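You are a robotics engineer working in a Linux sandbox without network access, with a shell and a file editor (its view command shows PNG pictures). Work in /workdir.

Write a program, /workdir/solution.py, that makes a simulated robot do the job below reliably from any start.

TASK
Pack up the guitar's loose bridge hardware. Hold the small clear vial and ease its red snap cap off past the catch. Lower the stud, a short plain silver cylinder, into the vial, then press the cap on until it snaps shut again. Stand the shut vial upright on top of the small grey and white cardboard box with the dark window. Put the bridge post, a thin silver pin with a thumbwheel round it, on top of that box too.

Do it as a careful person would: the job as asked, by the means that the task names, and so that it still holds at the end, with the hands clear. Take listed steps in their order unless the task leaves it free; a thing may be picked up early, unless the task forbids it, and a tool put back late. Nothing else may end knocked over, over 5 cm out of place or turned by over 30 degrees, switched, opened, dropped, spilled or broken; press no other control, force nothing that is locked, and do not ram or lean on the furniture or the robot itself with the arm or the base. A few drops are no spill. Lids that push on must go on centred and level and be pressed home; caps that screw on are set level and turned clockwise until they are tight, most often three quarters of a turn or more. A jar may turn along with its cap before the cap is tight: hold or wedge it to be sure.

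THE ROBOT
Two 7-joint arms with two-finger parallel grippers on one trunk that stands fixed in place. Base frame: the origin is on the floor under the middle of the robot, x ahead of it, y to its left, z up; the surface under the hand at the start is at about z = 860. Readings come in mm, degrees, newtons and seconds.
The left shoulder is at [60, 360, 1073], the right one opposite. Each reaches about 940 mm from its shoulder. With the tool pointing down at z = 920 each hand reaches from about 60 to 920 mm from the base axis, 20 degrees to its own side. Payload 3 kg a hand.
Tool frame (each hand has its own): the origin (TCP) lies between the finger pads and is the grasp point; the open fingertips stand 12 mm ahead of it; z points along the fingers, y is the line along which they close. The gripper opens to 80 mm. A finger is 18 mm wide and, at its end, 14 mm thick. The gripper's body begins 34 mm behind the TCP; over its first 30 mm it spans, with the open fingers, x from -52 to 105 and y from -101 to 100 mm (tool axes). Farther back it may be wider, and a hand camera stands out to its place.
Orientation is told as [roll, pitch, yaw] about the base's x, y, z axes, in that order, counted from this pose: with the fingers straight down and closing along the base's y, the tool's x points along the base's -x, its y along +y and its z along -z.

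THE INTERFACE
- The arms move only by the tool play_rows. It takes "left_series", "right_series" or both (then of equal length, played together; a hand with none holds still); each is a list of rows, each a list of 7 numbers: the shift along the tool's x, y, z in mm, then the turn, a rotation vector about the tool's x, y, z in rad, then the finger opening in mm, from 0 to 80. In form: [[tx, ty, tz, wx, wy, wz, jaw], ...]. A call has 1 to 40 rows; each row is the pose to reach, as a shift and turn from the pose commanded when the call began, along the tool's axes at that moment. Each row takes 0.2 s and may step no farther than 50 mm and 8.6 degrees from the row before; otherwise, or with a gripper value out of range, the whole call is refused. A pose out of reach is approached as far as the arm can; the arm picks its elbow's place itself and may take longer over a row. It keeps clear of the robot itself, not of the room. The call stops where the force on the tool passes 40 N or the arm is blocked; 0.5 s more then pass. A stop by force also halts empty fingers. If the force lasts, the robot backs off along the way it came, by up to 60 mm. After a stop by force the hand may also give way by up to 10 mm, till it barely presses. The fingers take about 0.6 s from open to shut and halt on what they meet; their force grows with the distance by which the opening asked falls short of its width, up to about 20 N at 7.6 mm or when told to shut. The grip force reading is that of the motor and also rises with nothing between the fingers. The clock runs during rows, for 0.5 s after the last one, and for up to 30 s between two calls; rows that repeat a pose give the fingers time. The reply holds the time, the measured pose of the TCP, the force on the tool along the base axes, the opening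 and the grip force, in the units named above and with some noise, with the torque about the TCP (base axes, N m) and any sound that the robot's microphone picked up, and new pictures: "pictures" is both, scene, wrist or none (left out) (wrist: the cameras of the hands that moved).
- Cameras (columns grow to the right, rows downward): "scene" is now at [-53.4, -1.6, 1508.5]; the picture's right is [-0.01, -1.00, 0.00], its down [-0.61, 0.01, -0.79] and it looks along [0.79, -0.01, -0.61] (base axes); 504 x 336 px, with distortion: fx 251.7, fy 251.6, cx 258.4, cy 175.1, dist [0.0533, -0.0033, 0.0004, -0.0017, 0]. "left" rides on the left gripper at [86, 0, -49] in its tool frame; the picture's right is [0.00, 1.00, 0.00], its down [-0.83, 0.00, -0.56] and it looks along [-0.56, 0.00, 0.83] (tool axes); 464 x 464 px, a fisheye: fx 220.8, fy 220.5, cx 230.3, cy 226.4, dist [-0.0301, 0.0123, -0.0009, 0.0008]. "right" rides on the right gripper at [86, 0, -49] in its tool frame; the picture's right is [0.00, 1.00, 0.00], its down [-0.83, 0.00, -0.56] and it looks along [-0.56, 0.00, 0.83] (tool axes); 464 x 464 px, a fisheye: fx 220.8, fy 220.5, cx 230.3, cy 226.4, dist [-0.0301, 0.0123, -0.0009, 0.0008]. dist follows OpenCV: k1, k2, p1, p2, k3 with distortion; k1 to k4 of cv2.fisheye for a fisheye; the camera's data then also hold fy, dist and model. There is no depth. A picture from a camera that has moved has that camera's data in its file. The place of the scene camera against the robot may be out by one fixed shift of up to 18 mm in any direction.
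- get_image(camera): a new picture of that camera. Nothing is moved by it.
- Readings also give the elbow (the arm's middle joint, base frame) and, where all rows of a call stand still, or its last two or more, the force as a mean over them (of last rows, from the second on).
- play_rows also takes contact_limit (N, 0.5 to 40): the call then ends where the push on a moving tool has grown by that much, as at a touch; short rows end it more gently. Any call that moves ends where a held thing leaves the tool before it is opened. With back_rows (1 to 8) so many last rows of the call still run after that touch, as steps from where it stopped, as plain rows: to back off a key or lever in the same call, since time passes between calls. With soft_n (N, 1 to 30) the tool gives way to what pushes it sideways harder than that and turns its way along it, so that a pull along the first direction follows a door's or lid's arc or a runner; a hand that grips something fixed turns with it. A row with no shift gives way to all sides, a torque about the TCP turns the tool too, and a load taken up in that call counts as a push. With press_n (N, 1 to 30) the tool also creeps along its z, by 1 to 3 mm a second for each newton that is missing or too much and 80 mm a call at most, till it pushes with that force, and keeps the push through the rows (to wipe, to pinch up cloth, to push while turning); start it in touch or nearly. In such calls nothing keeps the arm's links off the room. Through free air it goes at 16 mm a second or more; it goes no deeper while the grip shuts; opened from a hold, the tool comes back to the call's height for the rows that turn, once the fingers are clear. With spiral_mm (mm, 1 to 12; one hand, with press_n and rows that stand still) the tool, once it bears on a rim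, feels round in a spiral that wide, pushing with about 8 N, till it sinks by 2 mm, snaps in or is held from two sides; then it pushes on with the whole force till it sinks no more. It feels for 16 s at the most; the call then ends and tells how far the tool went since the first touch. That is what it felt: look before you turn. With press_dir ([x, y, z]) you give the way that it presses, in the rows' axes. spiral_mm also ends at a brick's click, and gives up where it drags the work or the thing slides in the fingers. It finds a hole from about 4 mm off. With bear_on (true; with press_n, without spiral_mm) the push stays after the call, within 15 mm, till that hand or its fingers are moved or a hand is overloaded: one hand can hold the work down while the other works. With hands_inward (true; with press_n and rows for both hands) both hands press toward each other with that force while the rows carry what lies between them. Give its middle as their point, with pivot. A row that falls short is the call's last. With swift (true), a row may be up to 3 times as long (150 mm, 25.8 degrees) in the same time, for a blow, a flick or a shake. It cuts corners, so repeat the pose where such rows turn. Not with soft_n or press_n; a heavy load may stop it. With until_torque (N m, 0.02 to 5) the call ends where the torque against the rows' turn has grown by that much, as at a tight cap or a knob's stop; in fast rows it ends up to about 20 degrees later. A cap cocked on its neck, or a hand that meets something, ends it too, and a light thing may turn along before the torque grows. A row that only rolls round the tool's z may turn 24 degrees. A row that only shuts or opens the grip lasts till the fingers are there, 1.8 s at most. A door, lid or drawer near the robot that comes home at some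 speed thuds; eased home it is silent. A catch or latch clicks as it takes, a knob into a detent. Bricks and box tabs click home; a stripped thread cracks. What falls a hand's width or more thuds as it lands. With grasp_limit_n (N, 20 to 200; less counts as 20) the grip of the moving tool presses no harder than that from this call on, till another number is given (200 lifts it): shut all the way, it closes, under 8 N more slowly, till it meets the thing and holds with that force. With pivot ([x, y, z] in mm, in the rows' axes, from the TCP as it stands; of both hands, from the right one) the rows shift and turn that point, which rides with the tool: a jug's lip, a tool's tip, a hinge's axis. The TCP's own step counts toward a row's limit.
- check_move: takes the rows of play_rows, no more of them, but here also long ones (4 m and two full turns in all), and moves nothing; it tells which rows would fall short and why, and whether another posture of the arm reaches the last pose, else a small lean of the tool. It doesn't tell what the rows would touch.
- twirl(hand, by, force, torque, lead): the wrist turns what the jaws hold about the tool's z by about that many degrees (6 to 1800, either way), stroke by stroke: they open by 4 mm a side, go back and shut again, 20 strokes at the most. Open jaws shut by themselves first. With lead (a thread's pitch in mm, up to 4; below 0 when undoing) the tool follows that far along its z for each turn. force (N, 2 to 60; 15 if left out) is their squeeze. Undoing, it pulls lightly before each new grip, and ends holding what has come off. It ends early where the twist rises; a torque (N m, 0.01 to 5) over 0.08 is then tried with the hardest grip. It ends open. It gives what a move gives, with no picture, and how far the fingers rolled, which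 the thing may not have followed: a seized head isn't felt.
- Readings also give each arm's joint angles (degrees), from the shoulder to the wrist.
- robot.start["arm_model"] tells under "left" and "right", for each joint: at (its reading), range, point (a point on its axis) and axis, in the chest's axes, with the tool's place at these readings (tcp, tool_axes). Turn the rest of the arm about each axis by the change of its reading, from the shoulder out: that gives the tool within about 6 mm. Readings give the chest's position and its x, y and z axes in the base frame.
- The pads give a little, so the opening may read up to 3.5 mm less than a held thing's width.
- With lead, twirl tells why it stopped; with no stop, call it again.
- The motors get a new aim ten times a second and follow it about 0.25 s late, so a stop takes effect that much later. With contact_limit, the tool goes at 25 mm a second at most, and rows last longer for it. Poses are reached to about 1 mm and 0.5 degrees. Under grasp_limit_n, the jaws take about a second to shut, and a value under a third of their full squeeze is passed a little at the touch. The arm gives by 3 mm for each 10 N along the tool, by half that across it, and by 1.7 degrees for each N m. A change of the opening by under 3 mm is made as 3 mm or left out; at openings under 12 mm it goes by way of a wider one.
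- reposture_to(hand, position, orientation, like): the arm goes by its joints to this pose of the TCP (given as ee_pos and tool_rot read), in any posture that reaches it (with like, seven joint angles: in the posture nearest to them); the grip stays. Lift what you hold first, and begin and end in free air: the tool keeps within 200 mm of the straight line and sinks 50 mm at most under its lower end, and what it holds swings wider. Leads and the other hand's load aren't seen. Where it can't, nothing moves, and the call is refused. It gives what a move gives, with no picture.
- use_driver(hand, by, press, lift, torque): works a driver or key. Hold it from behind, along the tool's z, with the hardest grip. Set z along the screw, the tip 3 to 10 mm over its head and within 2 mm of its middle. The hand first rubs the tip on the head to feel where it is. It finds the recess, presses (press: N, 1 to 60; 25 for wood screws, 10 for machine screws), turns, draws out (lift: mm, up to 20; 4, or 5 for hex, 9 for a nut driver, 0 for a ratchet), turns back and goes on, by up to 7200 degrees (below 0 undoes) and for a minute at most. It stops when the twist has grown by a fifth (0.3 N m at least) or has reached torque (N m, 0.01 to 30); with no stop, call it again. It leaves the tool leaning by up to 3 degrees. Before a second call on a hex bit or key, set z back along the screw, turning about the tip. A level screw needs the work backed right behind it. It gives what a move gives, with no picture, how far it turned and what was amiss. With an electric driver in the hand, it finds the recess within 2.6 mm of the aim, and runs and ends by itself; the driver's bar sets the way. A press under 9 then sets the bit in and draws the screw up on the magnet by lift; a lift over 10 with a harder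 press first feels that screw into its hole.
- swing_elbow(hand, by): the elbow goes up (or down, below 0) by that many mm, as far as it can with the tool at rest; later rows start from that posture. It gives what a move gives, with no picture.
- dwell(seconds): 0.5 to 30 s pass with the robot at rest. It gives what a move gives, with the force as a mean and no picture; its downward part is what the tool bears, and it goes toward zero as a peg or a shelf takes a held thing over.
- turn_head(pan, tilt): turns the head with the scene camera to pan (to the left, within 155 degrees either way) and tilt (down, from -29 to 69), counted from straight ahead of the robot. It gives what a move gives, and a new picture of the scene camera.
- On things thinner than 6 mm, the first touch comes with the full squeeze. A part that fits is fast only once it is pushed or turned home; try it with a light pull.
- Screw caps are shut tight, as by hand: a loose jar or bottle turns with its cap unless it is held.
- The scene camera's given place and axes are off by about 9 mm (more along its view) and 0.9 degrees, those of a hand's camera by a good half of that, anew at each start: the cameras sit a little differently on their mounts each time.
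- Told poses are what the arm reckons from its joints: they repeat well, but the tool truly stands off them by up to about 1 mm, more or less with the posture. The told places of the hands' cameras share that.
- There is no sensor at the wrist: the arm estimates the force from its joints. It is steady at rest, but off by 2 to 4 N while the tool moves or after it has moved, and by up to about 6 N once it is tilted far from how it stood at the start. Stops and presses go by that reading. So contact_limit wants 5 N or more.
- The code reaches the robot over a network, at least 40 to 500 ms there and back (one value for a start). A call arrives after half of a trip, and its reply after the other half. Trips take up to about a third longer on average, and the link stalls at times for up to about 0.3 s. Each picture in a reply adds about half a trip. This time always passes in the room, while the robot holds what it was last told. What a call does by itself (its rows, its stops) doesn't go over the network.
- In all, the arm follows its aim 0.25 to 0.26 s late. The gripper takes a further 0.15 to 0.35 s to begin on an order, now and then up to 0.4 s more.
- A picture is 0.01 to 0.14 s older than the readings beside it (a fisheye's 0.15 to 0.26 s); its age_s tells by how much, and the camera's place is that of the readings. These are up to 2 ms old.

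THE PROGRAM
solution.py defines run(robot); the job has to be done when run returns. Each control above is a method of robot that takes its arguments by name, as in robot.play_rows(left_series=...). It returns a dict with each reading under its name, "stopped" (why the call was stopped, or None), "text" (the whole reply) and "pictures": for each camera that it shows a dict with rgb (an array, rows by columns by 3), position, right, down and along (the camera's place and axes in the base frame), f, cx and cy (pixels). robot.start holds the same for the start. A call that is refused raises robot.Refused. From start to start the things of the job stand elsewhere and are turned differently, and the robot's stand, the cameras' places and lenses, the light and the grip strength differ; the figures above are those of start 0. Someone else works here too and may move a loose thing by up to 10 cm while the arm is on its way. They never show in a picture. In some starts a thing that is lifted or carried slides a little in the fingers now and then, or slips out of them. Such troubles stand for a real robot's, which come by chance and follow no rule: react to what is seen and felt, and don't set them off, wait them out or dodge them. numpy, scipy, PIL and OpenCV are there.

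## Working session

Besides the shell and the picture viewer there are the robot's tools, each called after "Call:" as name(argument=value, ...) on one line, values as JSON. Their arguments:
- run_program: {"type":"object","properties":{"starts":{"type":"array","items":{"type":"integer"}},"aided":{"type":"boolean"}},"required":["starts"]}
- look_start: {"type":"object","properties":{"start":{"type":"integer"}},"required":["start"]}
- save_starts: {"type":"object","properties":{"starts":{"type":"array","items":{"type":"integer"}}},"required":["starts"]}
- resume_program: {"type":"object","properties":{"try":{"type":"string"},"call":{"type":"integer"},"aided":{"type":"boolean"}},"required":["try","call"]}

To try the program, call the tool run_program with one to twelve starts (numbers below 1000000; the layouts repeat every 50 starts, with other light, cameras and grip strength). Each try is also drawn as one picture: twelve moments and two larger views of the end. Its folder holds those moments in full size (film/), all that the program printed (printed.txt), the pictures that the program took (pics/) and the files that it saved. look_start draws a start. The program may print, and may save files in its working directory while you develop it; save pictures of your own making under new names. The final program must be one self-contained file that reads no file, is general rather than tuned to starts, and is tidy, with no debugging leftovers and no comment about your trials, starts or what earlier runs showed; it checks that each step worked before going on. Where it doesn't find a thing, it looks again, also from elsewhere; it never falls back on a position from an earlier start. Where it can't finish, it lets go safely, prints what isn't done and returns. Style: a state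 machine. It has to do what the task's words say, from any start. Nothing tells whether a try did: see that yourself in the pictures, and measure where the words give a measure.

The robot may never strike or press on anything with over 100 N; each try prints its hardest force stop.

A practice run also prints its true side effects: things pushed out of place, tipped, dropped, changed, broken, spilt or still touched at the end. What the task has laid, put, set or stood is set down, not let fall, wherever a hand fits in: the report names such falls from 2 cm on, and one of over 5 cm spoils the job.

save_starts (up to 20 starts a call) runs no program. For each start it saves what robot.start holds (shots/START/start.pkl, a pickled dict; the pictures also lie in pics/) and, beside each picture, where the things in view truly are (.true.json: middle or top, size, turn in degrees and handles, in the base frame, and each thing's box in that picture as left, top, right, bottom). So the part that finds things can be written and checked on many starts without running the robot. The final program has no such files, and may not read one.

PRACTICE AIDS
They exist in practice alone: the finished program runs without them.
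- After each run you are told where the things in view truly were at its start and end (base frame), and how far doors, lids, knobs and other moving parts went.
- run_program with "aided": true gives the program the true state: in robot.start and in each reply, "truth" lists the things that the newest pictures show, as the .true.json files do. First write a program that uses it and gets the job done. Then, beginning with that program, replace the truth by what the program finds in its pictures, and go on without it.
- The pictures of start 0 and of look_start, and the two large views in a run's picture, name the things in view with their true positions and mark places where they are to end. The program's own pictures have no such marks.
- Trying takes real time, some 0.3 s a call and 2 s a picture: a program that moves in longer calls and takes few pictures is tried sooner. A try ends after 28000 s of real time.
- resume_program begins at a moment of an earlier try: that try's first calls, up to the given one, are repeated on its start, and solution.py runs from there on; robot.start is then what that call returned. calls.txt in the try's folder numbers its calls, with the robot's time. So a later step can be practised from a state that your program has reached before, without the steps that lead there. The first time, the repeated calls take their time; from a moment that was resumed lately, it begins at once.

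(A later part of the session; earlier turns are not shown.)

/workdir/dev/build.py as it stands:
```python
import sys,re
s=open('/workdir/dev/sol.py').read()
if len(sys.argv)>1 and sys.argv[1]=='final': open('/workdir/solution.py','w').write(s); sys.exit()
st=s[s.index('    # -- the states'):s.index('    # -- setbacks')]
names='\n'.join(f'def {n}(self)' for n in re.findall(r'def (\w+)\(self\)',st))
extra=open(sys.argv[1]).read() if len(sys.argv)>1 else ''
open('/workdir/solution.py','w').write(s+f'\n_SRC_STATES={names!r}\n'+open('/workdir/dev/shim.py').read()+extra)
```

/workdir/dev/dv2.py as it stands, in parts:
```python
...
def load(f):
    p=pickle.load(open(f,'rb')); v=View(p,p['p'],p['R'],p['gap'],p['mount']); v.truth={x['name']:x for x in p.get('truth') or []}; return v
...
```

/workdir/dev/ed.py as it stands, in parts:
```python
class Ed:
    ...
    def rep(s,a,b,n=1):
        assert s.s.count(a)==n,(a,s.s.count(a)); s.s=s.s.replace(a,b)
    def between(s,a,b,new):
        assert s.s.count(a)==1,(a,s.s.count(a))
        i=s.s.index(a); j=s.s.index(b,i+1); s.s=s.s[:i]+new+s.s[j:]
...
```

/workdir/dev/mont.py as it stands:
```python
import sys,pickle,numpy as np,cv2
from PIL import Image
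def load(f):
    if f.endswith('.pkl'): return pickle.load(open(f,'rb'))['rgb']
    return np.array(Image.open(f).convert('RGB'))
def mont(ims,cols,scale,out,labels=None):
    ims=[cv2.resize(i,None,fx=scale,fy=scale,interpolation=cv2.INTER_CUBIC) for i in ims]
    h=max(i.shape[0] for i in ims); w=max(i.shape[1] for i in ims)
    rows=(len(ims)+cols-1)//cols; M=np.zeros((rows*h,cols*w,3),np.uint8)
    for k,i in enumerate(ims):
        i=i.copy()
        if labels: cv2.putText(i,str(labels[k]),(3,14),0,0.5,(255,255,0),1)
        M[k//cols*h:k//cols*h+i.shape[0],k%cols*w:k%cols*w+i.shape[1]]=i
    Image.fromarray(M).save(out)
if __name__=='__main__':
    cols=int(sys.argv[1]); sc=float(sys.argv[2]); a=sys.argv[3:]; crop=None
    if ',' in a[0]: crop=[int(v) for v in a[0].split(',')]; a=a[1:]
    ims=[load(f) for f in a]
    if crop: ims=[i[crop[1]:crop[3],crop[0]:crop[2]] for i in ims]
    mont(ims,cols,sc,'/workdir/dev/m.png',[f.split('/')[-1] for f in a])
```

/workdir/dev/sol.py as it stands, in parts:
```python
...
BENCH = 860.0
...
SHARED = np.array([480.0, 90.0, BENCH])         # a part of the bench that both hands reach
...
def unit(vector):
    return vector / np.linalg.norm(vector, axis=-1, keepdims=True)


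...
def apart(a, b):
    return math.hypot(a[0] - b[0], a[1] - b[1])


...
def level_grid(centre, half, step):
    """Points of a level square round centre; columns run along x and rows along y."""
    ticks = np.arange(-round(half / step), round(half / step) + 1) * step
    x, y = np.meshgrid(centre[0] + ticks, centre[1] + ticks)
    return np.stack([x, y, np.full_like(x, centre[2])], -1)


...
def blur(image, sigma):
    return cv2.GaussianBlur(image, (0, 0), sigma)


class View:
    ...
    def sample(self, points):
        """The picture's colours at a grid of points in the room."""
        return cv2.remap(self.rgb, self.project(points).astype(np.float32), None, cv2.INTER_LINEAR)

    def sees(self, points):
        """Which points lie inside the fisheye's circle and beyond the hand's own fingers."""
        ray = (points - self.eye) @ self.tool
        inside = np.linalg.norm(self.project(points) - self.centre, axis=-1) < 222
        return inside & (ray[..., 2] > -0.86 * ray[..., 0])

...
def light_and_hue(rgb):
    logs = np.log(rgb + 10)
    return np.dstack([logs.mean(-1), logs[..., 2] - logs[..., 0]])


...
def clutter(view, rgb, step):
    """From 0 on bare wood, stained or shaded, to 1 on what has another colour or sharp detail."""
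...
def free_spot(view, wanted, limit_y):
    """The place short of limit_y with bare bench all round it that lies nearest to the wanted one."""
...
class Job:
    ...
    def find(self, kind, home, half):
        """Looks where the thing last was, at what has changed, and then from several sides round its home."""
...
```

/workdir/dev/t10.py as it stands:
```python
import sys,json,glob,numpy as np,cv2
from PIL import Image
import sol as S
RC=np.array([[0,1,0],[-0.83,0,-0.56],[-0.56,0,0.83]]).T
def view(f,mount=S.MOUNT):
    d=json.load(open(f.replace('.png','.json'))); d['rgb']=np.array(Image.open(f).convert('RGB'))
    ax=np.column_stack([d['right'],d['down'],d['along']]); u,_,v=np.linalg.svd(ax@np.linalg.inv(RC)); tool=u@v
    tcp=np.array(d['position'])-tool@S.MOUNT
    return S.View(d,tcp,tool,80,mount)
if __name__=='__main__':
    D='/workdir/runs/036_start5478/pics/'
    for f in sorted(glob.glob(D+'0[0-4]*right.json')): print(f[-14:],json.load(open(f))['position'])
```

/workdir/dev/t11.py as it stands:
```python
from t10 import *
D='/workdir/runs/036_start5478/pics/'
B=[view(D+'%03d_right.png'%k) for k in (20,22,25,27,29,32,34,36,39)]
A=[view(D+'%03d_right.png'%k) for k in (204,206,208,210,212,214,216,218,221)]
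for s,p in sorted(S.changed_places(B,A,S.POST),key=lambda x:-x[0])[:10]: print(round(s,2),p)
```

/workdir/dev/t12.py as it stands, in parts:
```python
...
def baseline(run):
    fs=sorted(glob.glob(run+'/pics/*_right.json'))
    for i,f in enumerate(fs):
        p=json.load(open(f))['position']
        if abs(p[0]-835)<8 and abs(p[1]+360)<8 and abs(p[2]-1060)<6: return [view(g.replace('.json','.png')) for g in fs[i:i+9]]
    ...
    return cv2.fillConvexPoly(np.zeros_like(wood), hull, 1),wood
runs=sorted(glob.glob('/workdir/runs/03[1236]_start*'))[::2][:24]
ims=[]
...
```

View /workdir/dev/m.png

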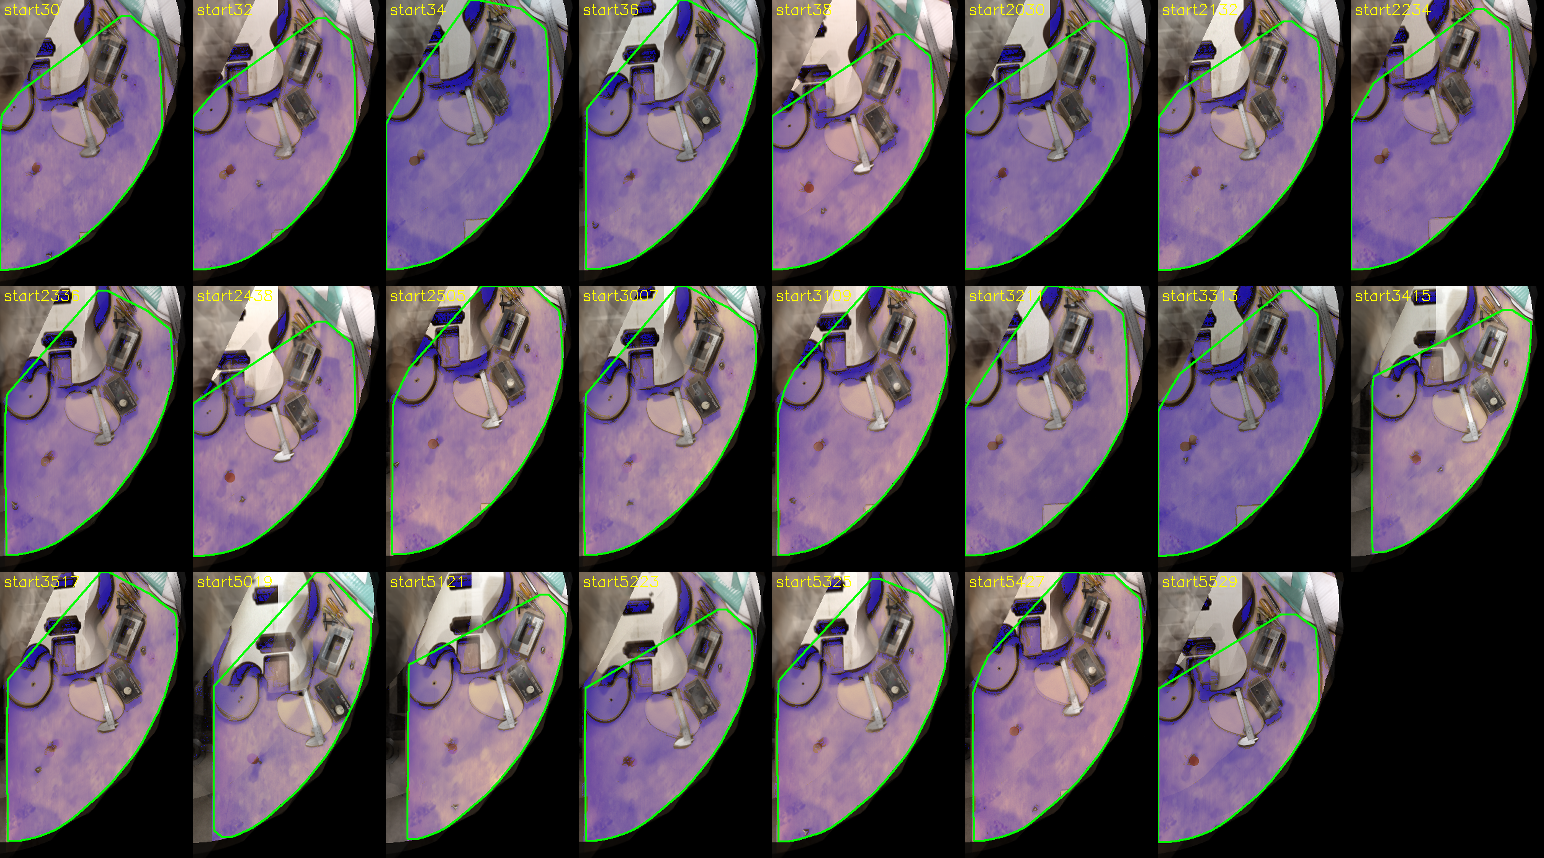

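```bash
cd /workdir/dev; python3 - <<'E'
from ed import Ed
with Ed() as e:
    e.rep('''def changed_places(befores, afters, kind):
    """Points in the room where something new shows in pairs of pictures from several poses, with their scores."""
''','''def bench_front(views):
    """The x at which the bench's wood begins."""
    step = 2.0
    grid = level_grid([450, 100, BENCH], 200, step)
    weights = [view.sees(grid) * unit(view.eye - grid)[..., 2] ** 3 for view in views]
    taken = sum(weight * clutter(view, view.sample(grid), step) for weight, view in zip(weights, views))
    return grid[0, np.argmax((taken < 0.3 * sum(weights)).mean(0) > 0.3), 0]


def changed_places(befores, afters, kind):
    """Points over the bench where something new shows in pairs of pictures from several poses, with their scores."""
''')
    e.rep('''    score, level = np.max(layers, 0), np.argmax(layers, 0)
''','''    score, level = np.max(layers, 0) * (grids[0][..., 0] > bench_front(befores)), np.argmax(layers, 0)
''')
    e.between('''    def find(self, kind, home, half):''','''        if not sighting:
            self.decoys = []''','''    def find(self, kind, home, half):
        """Looks where the thing last was, at what has changed, and from several sides round its home."""
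        known, fallen = self.places.get(kind.name), kind.name in self.lost
        centres = [home, home + [-50, -130, 0], home + [-50, 130, 0], home + [90, 90, 0], SHARED + [60, 220, 0]]
        searches = [partial(self.survey, kind, centre, half) for centre in [known] * (known is not None) + centres]
        if known is not None:
            turn = len(searches) if self.setbacks % 4 == 3 else 0 if fallen else 1   # no search takes every try
            searches.insert(turn, partial(self.search_changes, kind, known))
            if not fallen:
                searches.insert(0, partial(self.close_look, kind, known))
        sighting = next(filter(None, (search() for search in searches)), None)
''')
    e.rep('''from collections import Counter, namedtuple
''','''from collections import Counter, namedtuple
from functools import partial
''')
    e.rep('''        changes = [(score - apart(place, fell_at) / 1500, place) for score, place in changed_places(*pairs, kind)
''','''        changes = [(score - apart(place, fell_at) / 1500 - 0.04 * false_leads(self.decoys, place), place)
                   for score, place in changed_places(*pairs, kind)
''')
    e.rep('''def likely_sightings(view''','''def false_leads(decoys, place):
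    return sum(apart(decoy, place) < 15 for decoy in decoys)


def likely_sightings(view''')
    e.rep('''0.15 * sum(apart(decoy, spot) < 15 for decoy in decoys)''','''0.15 * false_leads(decoys, spot)''')
    e.rep('''                    self.decoys += [sighting.place] * sighting.sure
''','''                    self.decoys.append(sighting.place)
''')
E
grep -n "def find(self" -A22 sol.py; cat ed.py; cat > t13.py <<'E'
from t10 import *
import os
def baseline(run):
    fs=sorted(glob.glob(run+'/pics/*_right.json'))
    for i,f in enumerate(fs):
        p=json.load(open(f))['position']
        if abs(p[0]-835)<8 and abs(p[1]+360)<8 and abs(p[2]-1060)<6: return [view(g.replace('.json','.png')) for g in fs[i:i+9]]
out=[]
for r in sorted(glob.glob('/workdir/runs/03[1236]_start*')):
    out.append((int(r.split('start')[1])%50,float(S.bench_front(baseline(r)))))
print(sorted(out))
E
python3 t13.py; python3 t11.py
```

```text
791:    def find(self, kind, home, half):
792-        """Looks where the thing last was, at what has changed, and from several sides round its home."""
793-        known, fallen = self.places.get(kind.name), kind.name in self.lost
794-        centres = [home, home + [-50, -130, 0], home + [-50, 130, 0], home + [90, 90, 0], SHARED + [60, 220, 0]]
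795-        searches = [partial(self.survey, kind, centre, half) for centre in [known] * (known is not None) + centres]
796-        if known is not None:
797-            turn = len(searches) if self.setbacks % 4 == 3 else 0 if fallen else 1   # no search takes every try
798-            searches.insert(turn, partial(self.search_changes, kind, known))
799-            if not fallen:
800-                searches.insert(0, partial(self.close_look, kind, known))
801-        sighting = next(filter(None, (search() for search in searches)), None)
802-        if not sighting:
803-            self.decoys = []
804-            raise Setback(f"the {kind.name} isn't to be seen")
805-        self.places[kind.name] = sighting.place
806-        return sighting
807-
808-    def survey(self, kind, centre, half):
809-        """One picture of the bench round centre, and a close look at the likeliest things in it."""
810-        view = self.hand_for(centre).look_down_on(centre, 120 + 0.45 * half)
811-        for rank, guess in likely_sightings(view, kind, centre, half, self.decoys)[:2]:
812-            sighting = rank > 0.65 - 0.02 * self.setbacks and self.close_look(kind, guess.place)
813-            if sighting:
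class Ed:
    def __init__(s,f='/workdir/dev/sol.py'): s.f=f; s.s=open(f).read()
    def rep(s,a,b,n=1):
        assert s.s.count(a)==n,(a,s.s.count(a)); s.s=s.s.replace(a,b)
    def between(s,a,b,new):
        assert s.s.count(a)==1,(a,s.s.count(a))
        i=s.s.index(a); j=s.s.index(b,i+1); s.s=s.s[:i]+new+s.s[j:]
    def __enter__(s): return s
    def __exit__(s,t,*a):
        if t is None: compile(s.s,'sol','exec'); open(s.f,'w').write(s.s)
[(0, 364.0), (5, 354.0), (6, 350.0), (7, 350.0), (8, 354.0), (9, 356.0), (10, 352.0), (11, 306.0), (12, 312.0), (13, 306.0), (14, 358.0), (15, 406.0), (16, 356.0), (17, 358.0), (18, 340.0), (19, 402.0), (20, 354.0), (21, 408.0), (22, 250.0), (23, 348.0), (24, 358.0), (25, 264.0), (26, 354.0), (27, 362.0), (28, 272.0), (29, 302.0), (30, 300.0), (30, 308.0), (31, 352.0), (31, 358.0), (32, 304.0), (32, 316.0), (33, 306.0), (33, 314.0), (34, 306.0), (34, 310.0), (35, 348.0), (35, 362.0), (36, 346.0), (36, 350.0), (37, 268.0), (37, 354.0), (38, 298.0), (38, 304.0), (39, 356.0), (39, 358.0)]
0.54 [ 818. -306.  888.]
0.46 [352.  86. 868.]
0.46 [ 808. -262.  873.]
0.41 [352.  58. 868.]
0.32 [ 812. -346.  868.]
0.25 [616. 234. 943.]
0.22 [568. 276. 943.]
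0.21 [616. 274. 868.]
```

```bash
cd /workdir/dev; python3 - <<'E'
from ed import Ed
with Ed() as e:
    e.between('''def bench_front(views):''','''def changed_places(''','''def bench_front(views):
    """The x at which the grey floor gives way to the bench's wood."""
    grid = level_grid([400, 130, BENCH], 150, 2.0)
    warmth = sum(view.sample(grid) @ [1, 0, -1] * view.sees(grid) * unit(view.eye - grid)[..., 2] ** 3 for view in views)
    return grid[0, np.argmax(np.gradient(blur(warmth, 2).mean(0))), 0]


''')
E
python3 t13.py; python3 t11.py; awk 'length>120' sol.py
```

```text
[(0, 358.0), (5, 348.0), (6, 346.0), (7, 346.0), (8, 348.0), (9, 350.0), (10, 350.0), (11, 300.0), (12, 306.0), (13, 298.0), (14, 352.0), (15, 400.0), (16, 352.0), (17, 354.0), (18, 340.0), (19, 400.0), (20, 350.0), (21, 402.0), (22, 418.0), (23, 350.0), (24, 358.0), (25, 348.0), (26, 348.0), (27, 356.0), (28, 404.0), (29, 296.0), (30, 294.0), (30, 302.0), (31, 350.0), (31, 352.0), (32, 300.0), (32, 308.0), (33, 308.0), (33, 308.0), (34, 300.0), (34, 302.0), (35, 348.0), (35, 356.0), (36, 346.0), (36, 352.0), (37, 350.0), (37, 350.0), (38, 294.0), (38, 304.0), (39, 350.0), (39, 352.0)]
0.54 [ 818. -306.  888.]
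0.46 [ 808. -262.  873.]
0.32 [ 812. -346.  868.]
0.25 [616. 234. 943.]
0.22 [568. 276. 943.]
0.21 [616. 274. 868.]
    warmth = sum(view.sample(grid) @ [1, 0, -1] * view.sees(grid) * unit(view.eye - grid)[..., 2] ** 3 for view in views)
```

```bash
cd /workdir/dev; python3 - <<'E'
from ed import Ed
with Ed() as e:
    e.rep('''    warmth = sum(view.sample(grid) @ [1, 0, -1] * view.sees(grid) * unit(view.eye - grid)[..., 2] ** 3 for view in views)
''','''    warmth = sum(view.sample(grid) @ [1, 0, -1] * view.sees(grid) * unit(view.eye - grid)[..., 2] ** 3
                 for view in views)
''')
E
cd /workdir/runs/036_start5529; cat printed.txt; python3 - <<'E'
import json,glob,os
for f in sorted(glob.glob('pics/*.json'))[16:]:
    d=json.load(open(f)); print(os.path.basename(f)[:-5], [round(v) for v in d['position']],end='; ')
E
```

```text
shut_vial: the cap missed the vial
shut_vial: the cap missed the vial
shut_vial: the cap missed the vial
The job is done.
034_right [414, 143, 1060]; 037_right [532, 36, 1060]; 039_right [617, -100, 1060]; 042_right [495, 96, 1145]; 044_right [465, 161, 1023]; 048_right [529, 186, 995]; 067_right [530, 83, 1104]; 076_right [569, -42, 1109]; 088_right [699, -224, 1118]; 090_right [750, -179, 1007]; 094_right [825, -127, 964]; 105_left [531, 219, 916]; 114_left [531, 219, 916]; 117_right [529, -83, 959]; 191_right [454, 88, 998]; 201_right [464, 89, 1007]; 204_right [387, 88, 960]; 238_right [683, -214, 1059]; 247_right [682, -221, 1079]; 250_left [472, 290, 1144]; 252_left [508, 368, 1005]; 254_left [543, 380, 1005]; 263_left [500, 110, 997]; 275_right [463, 91, 1008]; 277_right [489, 102, 1008]; 287_right [648, -98, 1059]; 297_right [648, -99, 1058]; 
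```

```bash
cd /workdir/runs/036_start5529/pics; python3 /workdir/dev/mont.py 4 0.8 067_right.png 076_right.png 114_left.png 117_right.png 191_right.png 201_right.png 204_right.png 238_right.png; sed -n 105,185p ../calls.txt | awk '{printf "%s:%s ", $1,$2}'
```

```text
105:171.5 106:172.7 107:173.8 108:175.0 109:176.2 110:177.3 111:178.5 112:179.6 113:180.8 114:181.9 115:183.1 116:184.3 117:185.5 118:186.7 119:188.4 120:189.3 121:190.5 122:192.5 123:193.6 124:194.8 125:195.9 126:197.2 127:198.3 128:199.7 129:200.8 130:202.0 131:203.1 132:204.3 133:205.4 134:206.5 135:207.7 136:209.4 137:210.4 138:211.5 139:212.6 140:214.6 141:215.7 142:216.9 143:218.0 144:219.2 145:220.4 146:221.6 147:222.8 148:224.0 149:225.1 150:226.2 151:227.4 152:228.6 153:229.8 154:231.6 155:232.5 156:233.7 157:236.6 158:242.4 159:245.9 160:246.1 161:248.1 162:251.5 163:255.9 164:256.8 165:258.5 166:259.7 167:261.0 168:262.4 169:262.6 170:264.2 171:266.9 172:267.2 173:268.5 174:270.6 175:272.2 176:273.9 177:276.1 178:279.6 179:282.1 180:287.9 181:290.9 182:292.0 183:293.1 184:294.3 185:295.5 
```

View /workdir/dev/m.png

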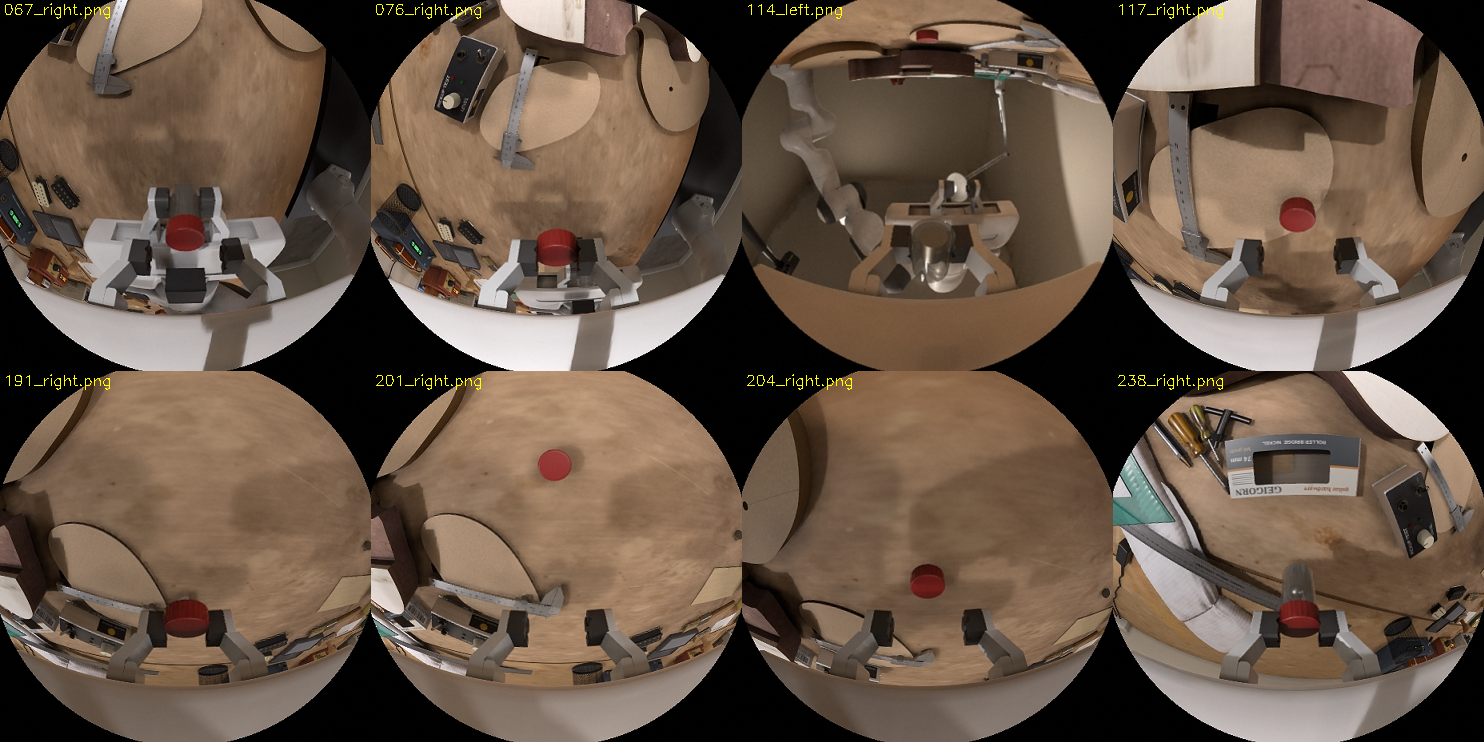

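```bash
cd /workdir/dev; cat > t14.py <<'E'
from t10 import *
from mont import mont
import os
def parkview(run):
    fs=sorted(glob.glob(run+'/pics/*_right.json'))
    for f in fs[12:]:
        p=json.load(open(f))['position']
        if abs(p[0]-570)<12 and abs(p[1]+42)<12 and abs(p[2]-1108)<12: return view(f.replace('.json','.png'))
if __name__=='__main__':
    ims=[];lab=[]
    for r in sorted(glob.glob('/workdir/runs/03[1236]_start*')):
        v=parkview(r)
        if v is None: continue
        w=S.SHARED-[0,60,0]
        s=S.free_spot(v,w,45)
        g=S.level_grid(w,130,1.5); rgb=v.sample(g); im=(rgb*v.sees(g)[...,None]).astype(np.uint8).copy()
        c=S.clutter(v,rgb,1.5); im[...,2]=np.where(c>0.5,255,im[...,2])
        q=((s-w)[:2]/1.5+87).astype(int); cv2.circle(im,tuple(map(int,q)),8,(255,0,0),1); cv2.circle(im,(87,87),1,(0,255,0),2)
        ims.append(im); lab.append(r.split('start')[1])
    mont(ims,9,1,'m.png',lab)
E
python3 t14.py
```

```text
(no output)
```

View /workdir/dev/m.png

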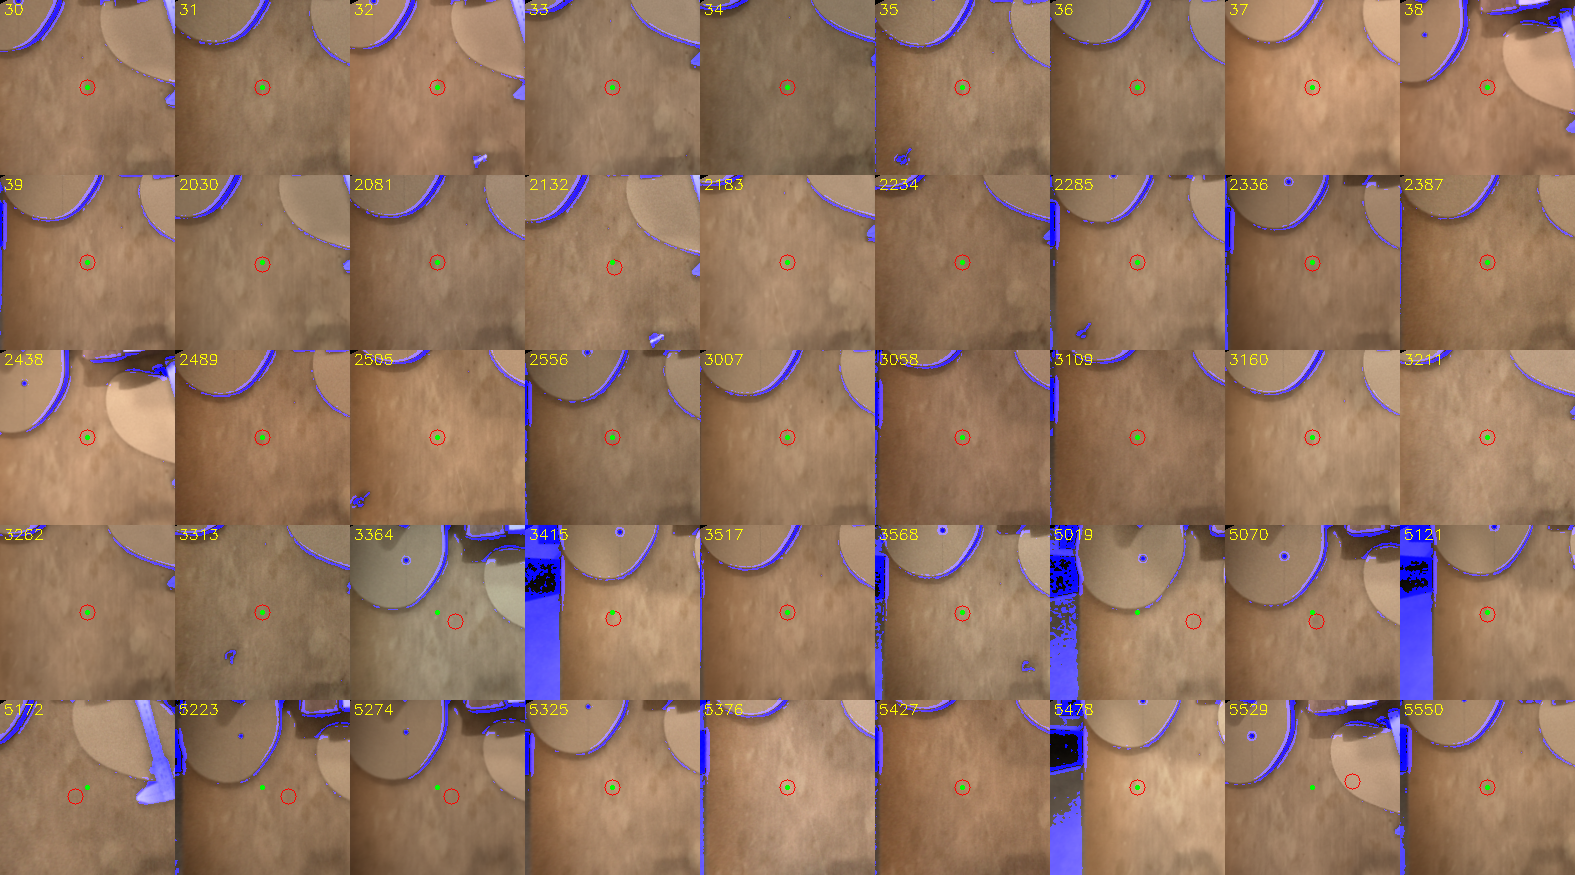

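```bash
cd /workdir/dev; python3 - <<'E'
from ed import Ed
with Ed() as e:
    e.between('''def bench_front(views):''','''def changed_places(''','''def bench_front(views):
    """The x at which the grey floor gives way to the bench's wood."""
    grid = level_grid([450, 130, BENCH], 150, 2.0)
    weights = [view.sees(grid) * unit(view.eye - grid)[..., 2] ** 3 for view in views]
    warmth = sum(weight * (view.sample(grid) @ [1, 0, -1]) for weight, view in zip(weights, views))
    profile = warmth.sum(0) / sum(weights).sum(0)
    return grid[0, np.argmax(profile > 0.6 * np.median(profile)), 0]


''')
    e.rep('''    bare = (clutter(view, view.sample(grid), step) < 0.5) & view.sees(grid)
''','''    rgb = view.sample(grid)
    slopes = np.gradient(blur(light_and_hue(rgb)[..., 0], 0.7), step)
    rims = cv2.Canny(*(np.int16(1000 * slope) for slope in slopes[::-1]), 9, 20, L2gradient=True)   # of thin sheets
    bare = (clutter(view, rgb, step) < 0.5) & (rims == 0) & view.sees(grid)
''')
E
python3 t13.py; sed -i 's/c=S.clutter(v,rgb,1.5); im\[...,2\]=np.where(c>0.5,255,im\[...,2\])/c=S.clutter(v,rgb,2); im[...,2]=np.where(c>0.5,255,im[...,2]); sl=np.gradient(S.blur(S.light_and_hue(rgb)[...,0],0.7),2); im[...,1]=np.where(cv2.Canny(*(np.int16(1000*x) for x in sl[::-1]),9,20,L2gradient=True)>0,255,im[...,1])/; s/level_grid(w,130,1.5)/level_grid(w,170,2)/; s/\/1.5+87/\/2+85/; s/(87,87)/(85,85)/' t14.py; python3 t14.py
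```

```text
[(0, 358.0), (5, 350.0), (6, 346.0), (7, 348.0), (8, 348.0), (9, 350.0), (10, 350.0), (11, 300.0), (12, 306.0), (13, 300.0), (14, 352.0), (15, 400.0), (16, 352.0), (17, 354.0), (18, 340.0), (19, 398.0), (20, 352.0), (21, 404.0), (22, 300.0), (23, 350.0), (24, 358.0), (25, 348.0), (26, 348.0), (27, 356.0), (28, 404.0), (29, 300.0), (30, 300.0), (30, 302.0), (31, 350.0), (31, 352.0), (32, 300.0), (32, 310.0), (33, 308.0), (33, 308.0), (34, 300.0), (34, 302.0), (35, 350.0), (35, 356.0), (36, 348.0), (36, 352.0), (37, 352.0), (37, 352.0), (38, 300.0), (38, 306.0), (39, 352.0), (39, 352.0)]
```

View /workdir/dev/m.png

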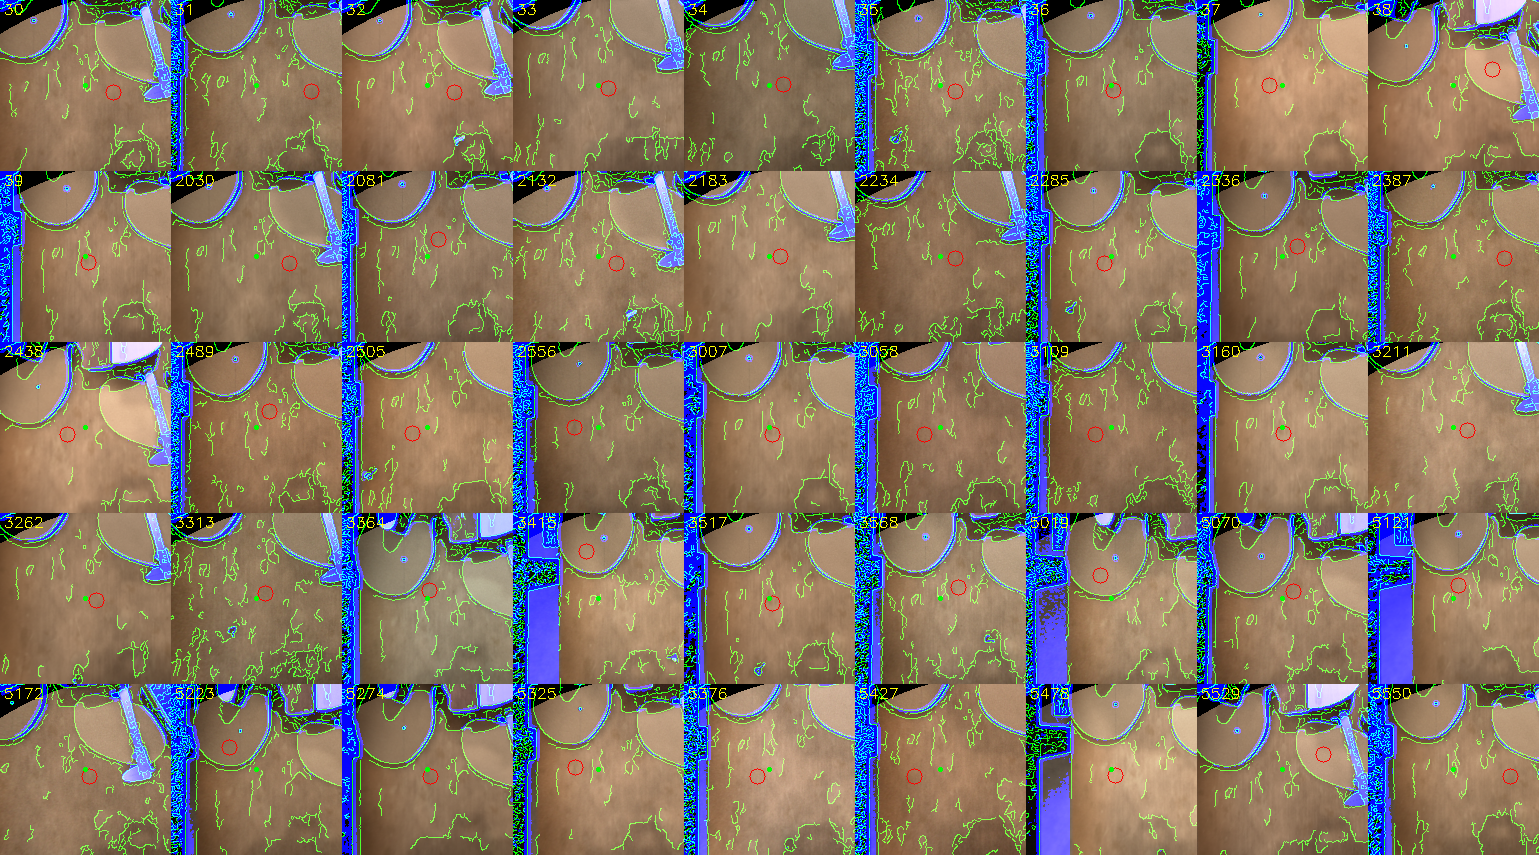

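```bash
cd /workdir/dev; sed -i 's/, 9, 20, L2gradient/, 15, 42, L2gradient/' sol.py; sed -i 's/,9,20,L2/,15,42,L2/' t14.py; python3 t14.py
```

```text
(no output)
```

View /workdir/dev/m.png

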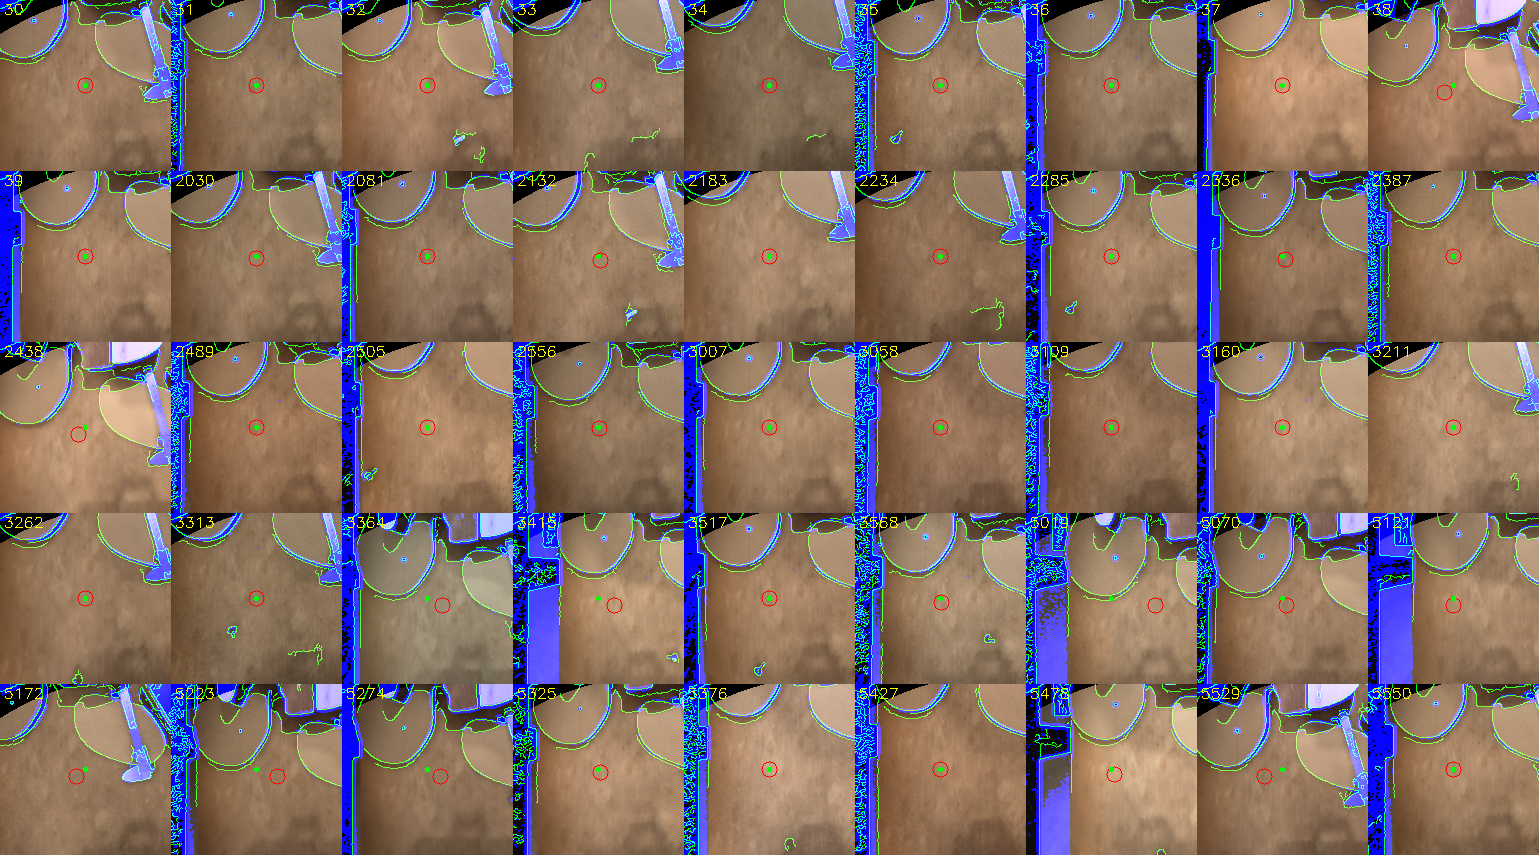

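```bash
cd /workdir/dev; cat > t15.py <<'E'
from t10 import *
from mont import mont
ims=[];lab=[]
for r in sorted(glob.glob('/workdir/runs/03[1236]_start*')):
    for f in sorted(glob.glob(r+'/pics/*t.json'))[20:]:
        p=json.load(open(f))['position']
        if not(990<p[2]<1003 and S.apart(p,S.SHARED)<32): continue
        v=view(f.replace('.json','.png'))
        w=S.SHARED; s=S.free_spot(v,w,150)
        g=S.level_grid(w,170,2); rgb=v.sample(g); im=(rgb*v.sees(g)[...,None]).astype(np.uint8).copy()
        c=S.clutter(v,rgb,2); im[...,2]=np.where(c>0.5,255,im[...,2]); sl=np.gradient(S.blur(S.light_and_hue(rgb)[...,0],0.7),2); im[...,1]=np.where(cv2.Canny(*(np.int16(1000*x) for x in sl[::-1]),15,42,L2gradient=True)>0,255,im[...,1])
        q=((s-w)[:2]/2+85).astype(int); cv2.circle(im,tuple(map(int,q)),8,(255,0,0),1); cv2.circle(im,(85,85),1,(0,255,0),2)
        ims.append(im); lab.append(r.split('start')[1])
mont(ims[:45],9,1,'m.png',lab)
E
python3 t15.py
```

```text
(no output)
```

View /workdir/dev/m.png

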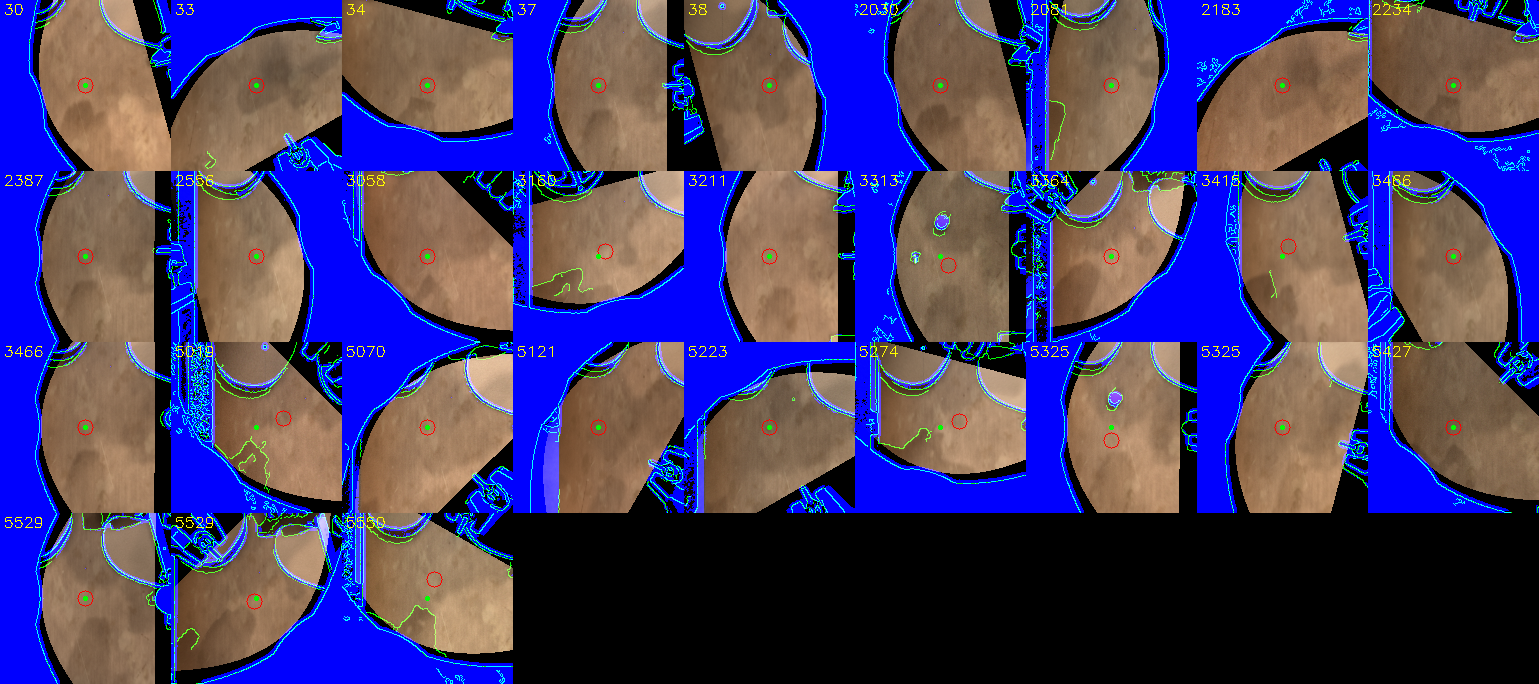

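```bash
cd /workdir/dev; awk 'length>120' sol.py; cp sol.py sol_v9.py; python3 build.py final; diff sol.py ../solution.py && echo same; python3 -m pyflakes sol.py 2>/dev/null
```

```text
same
```

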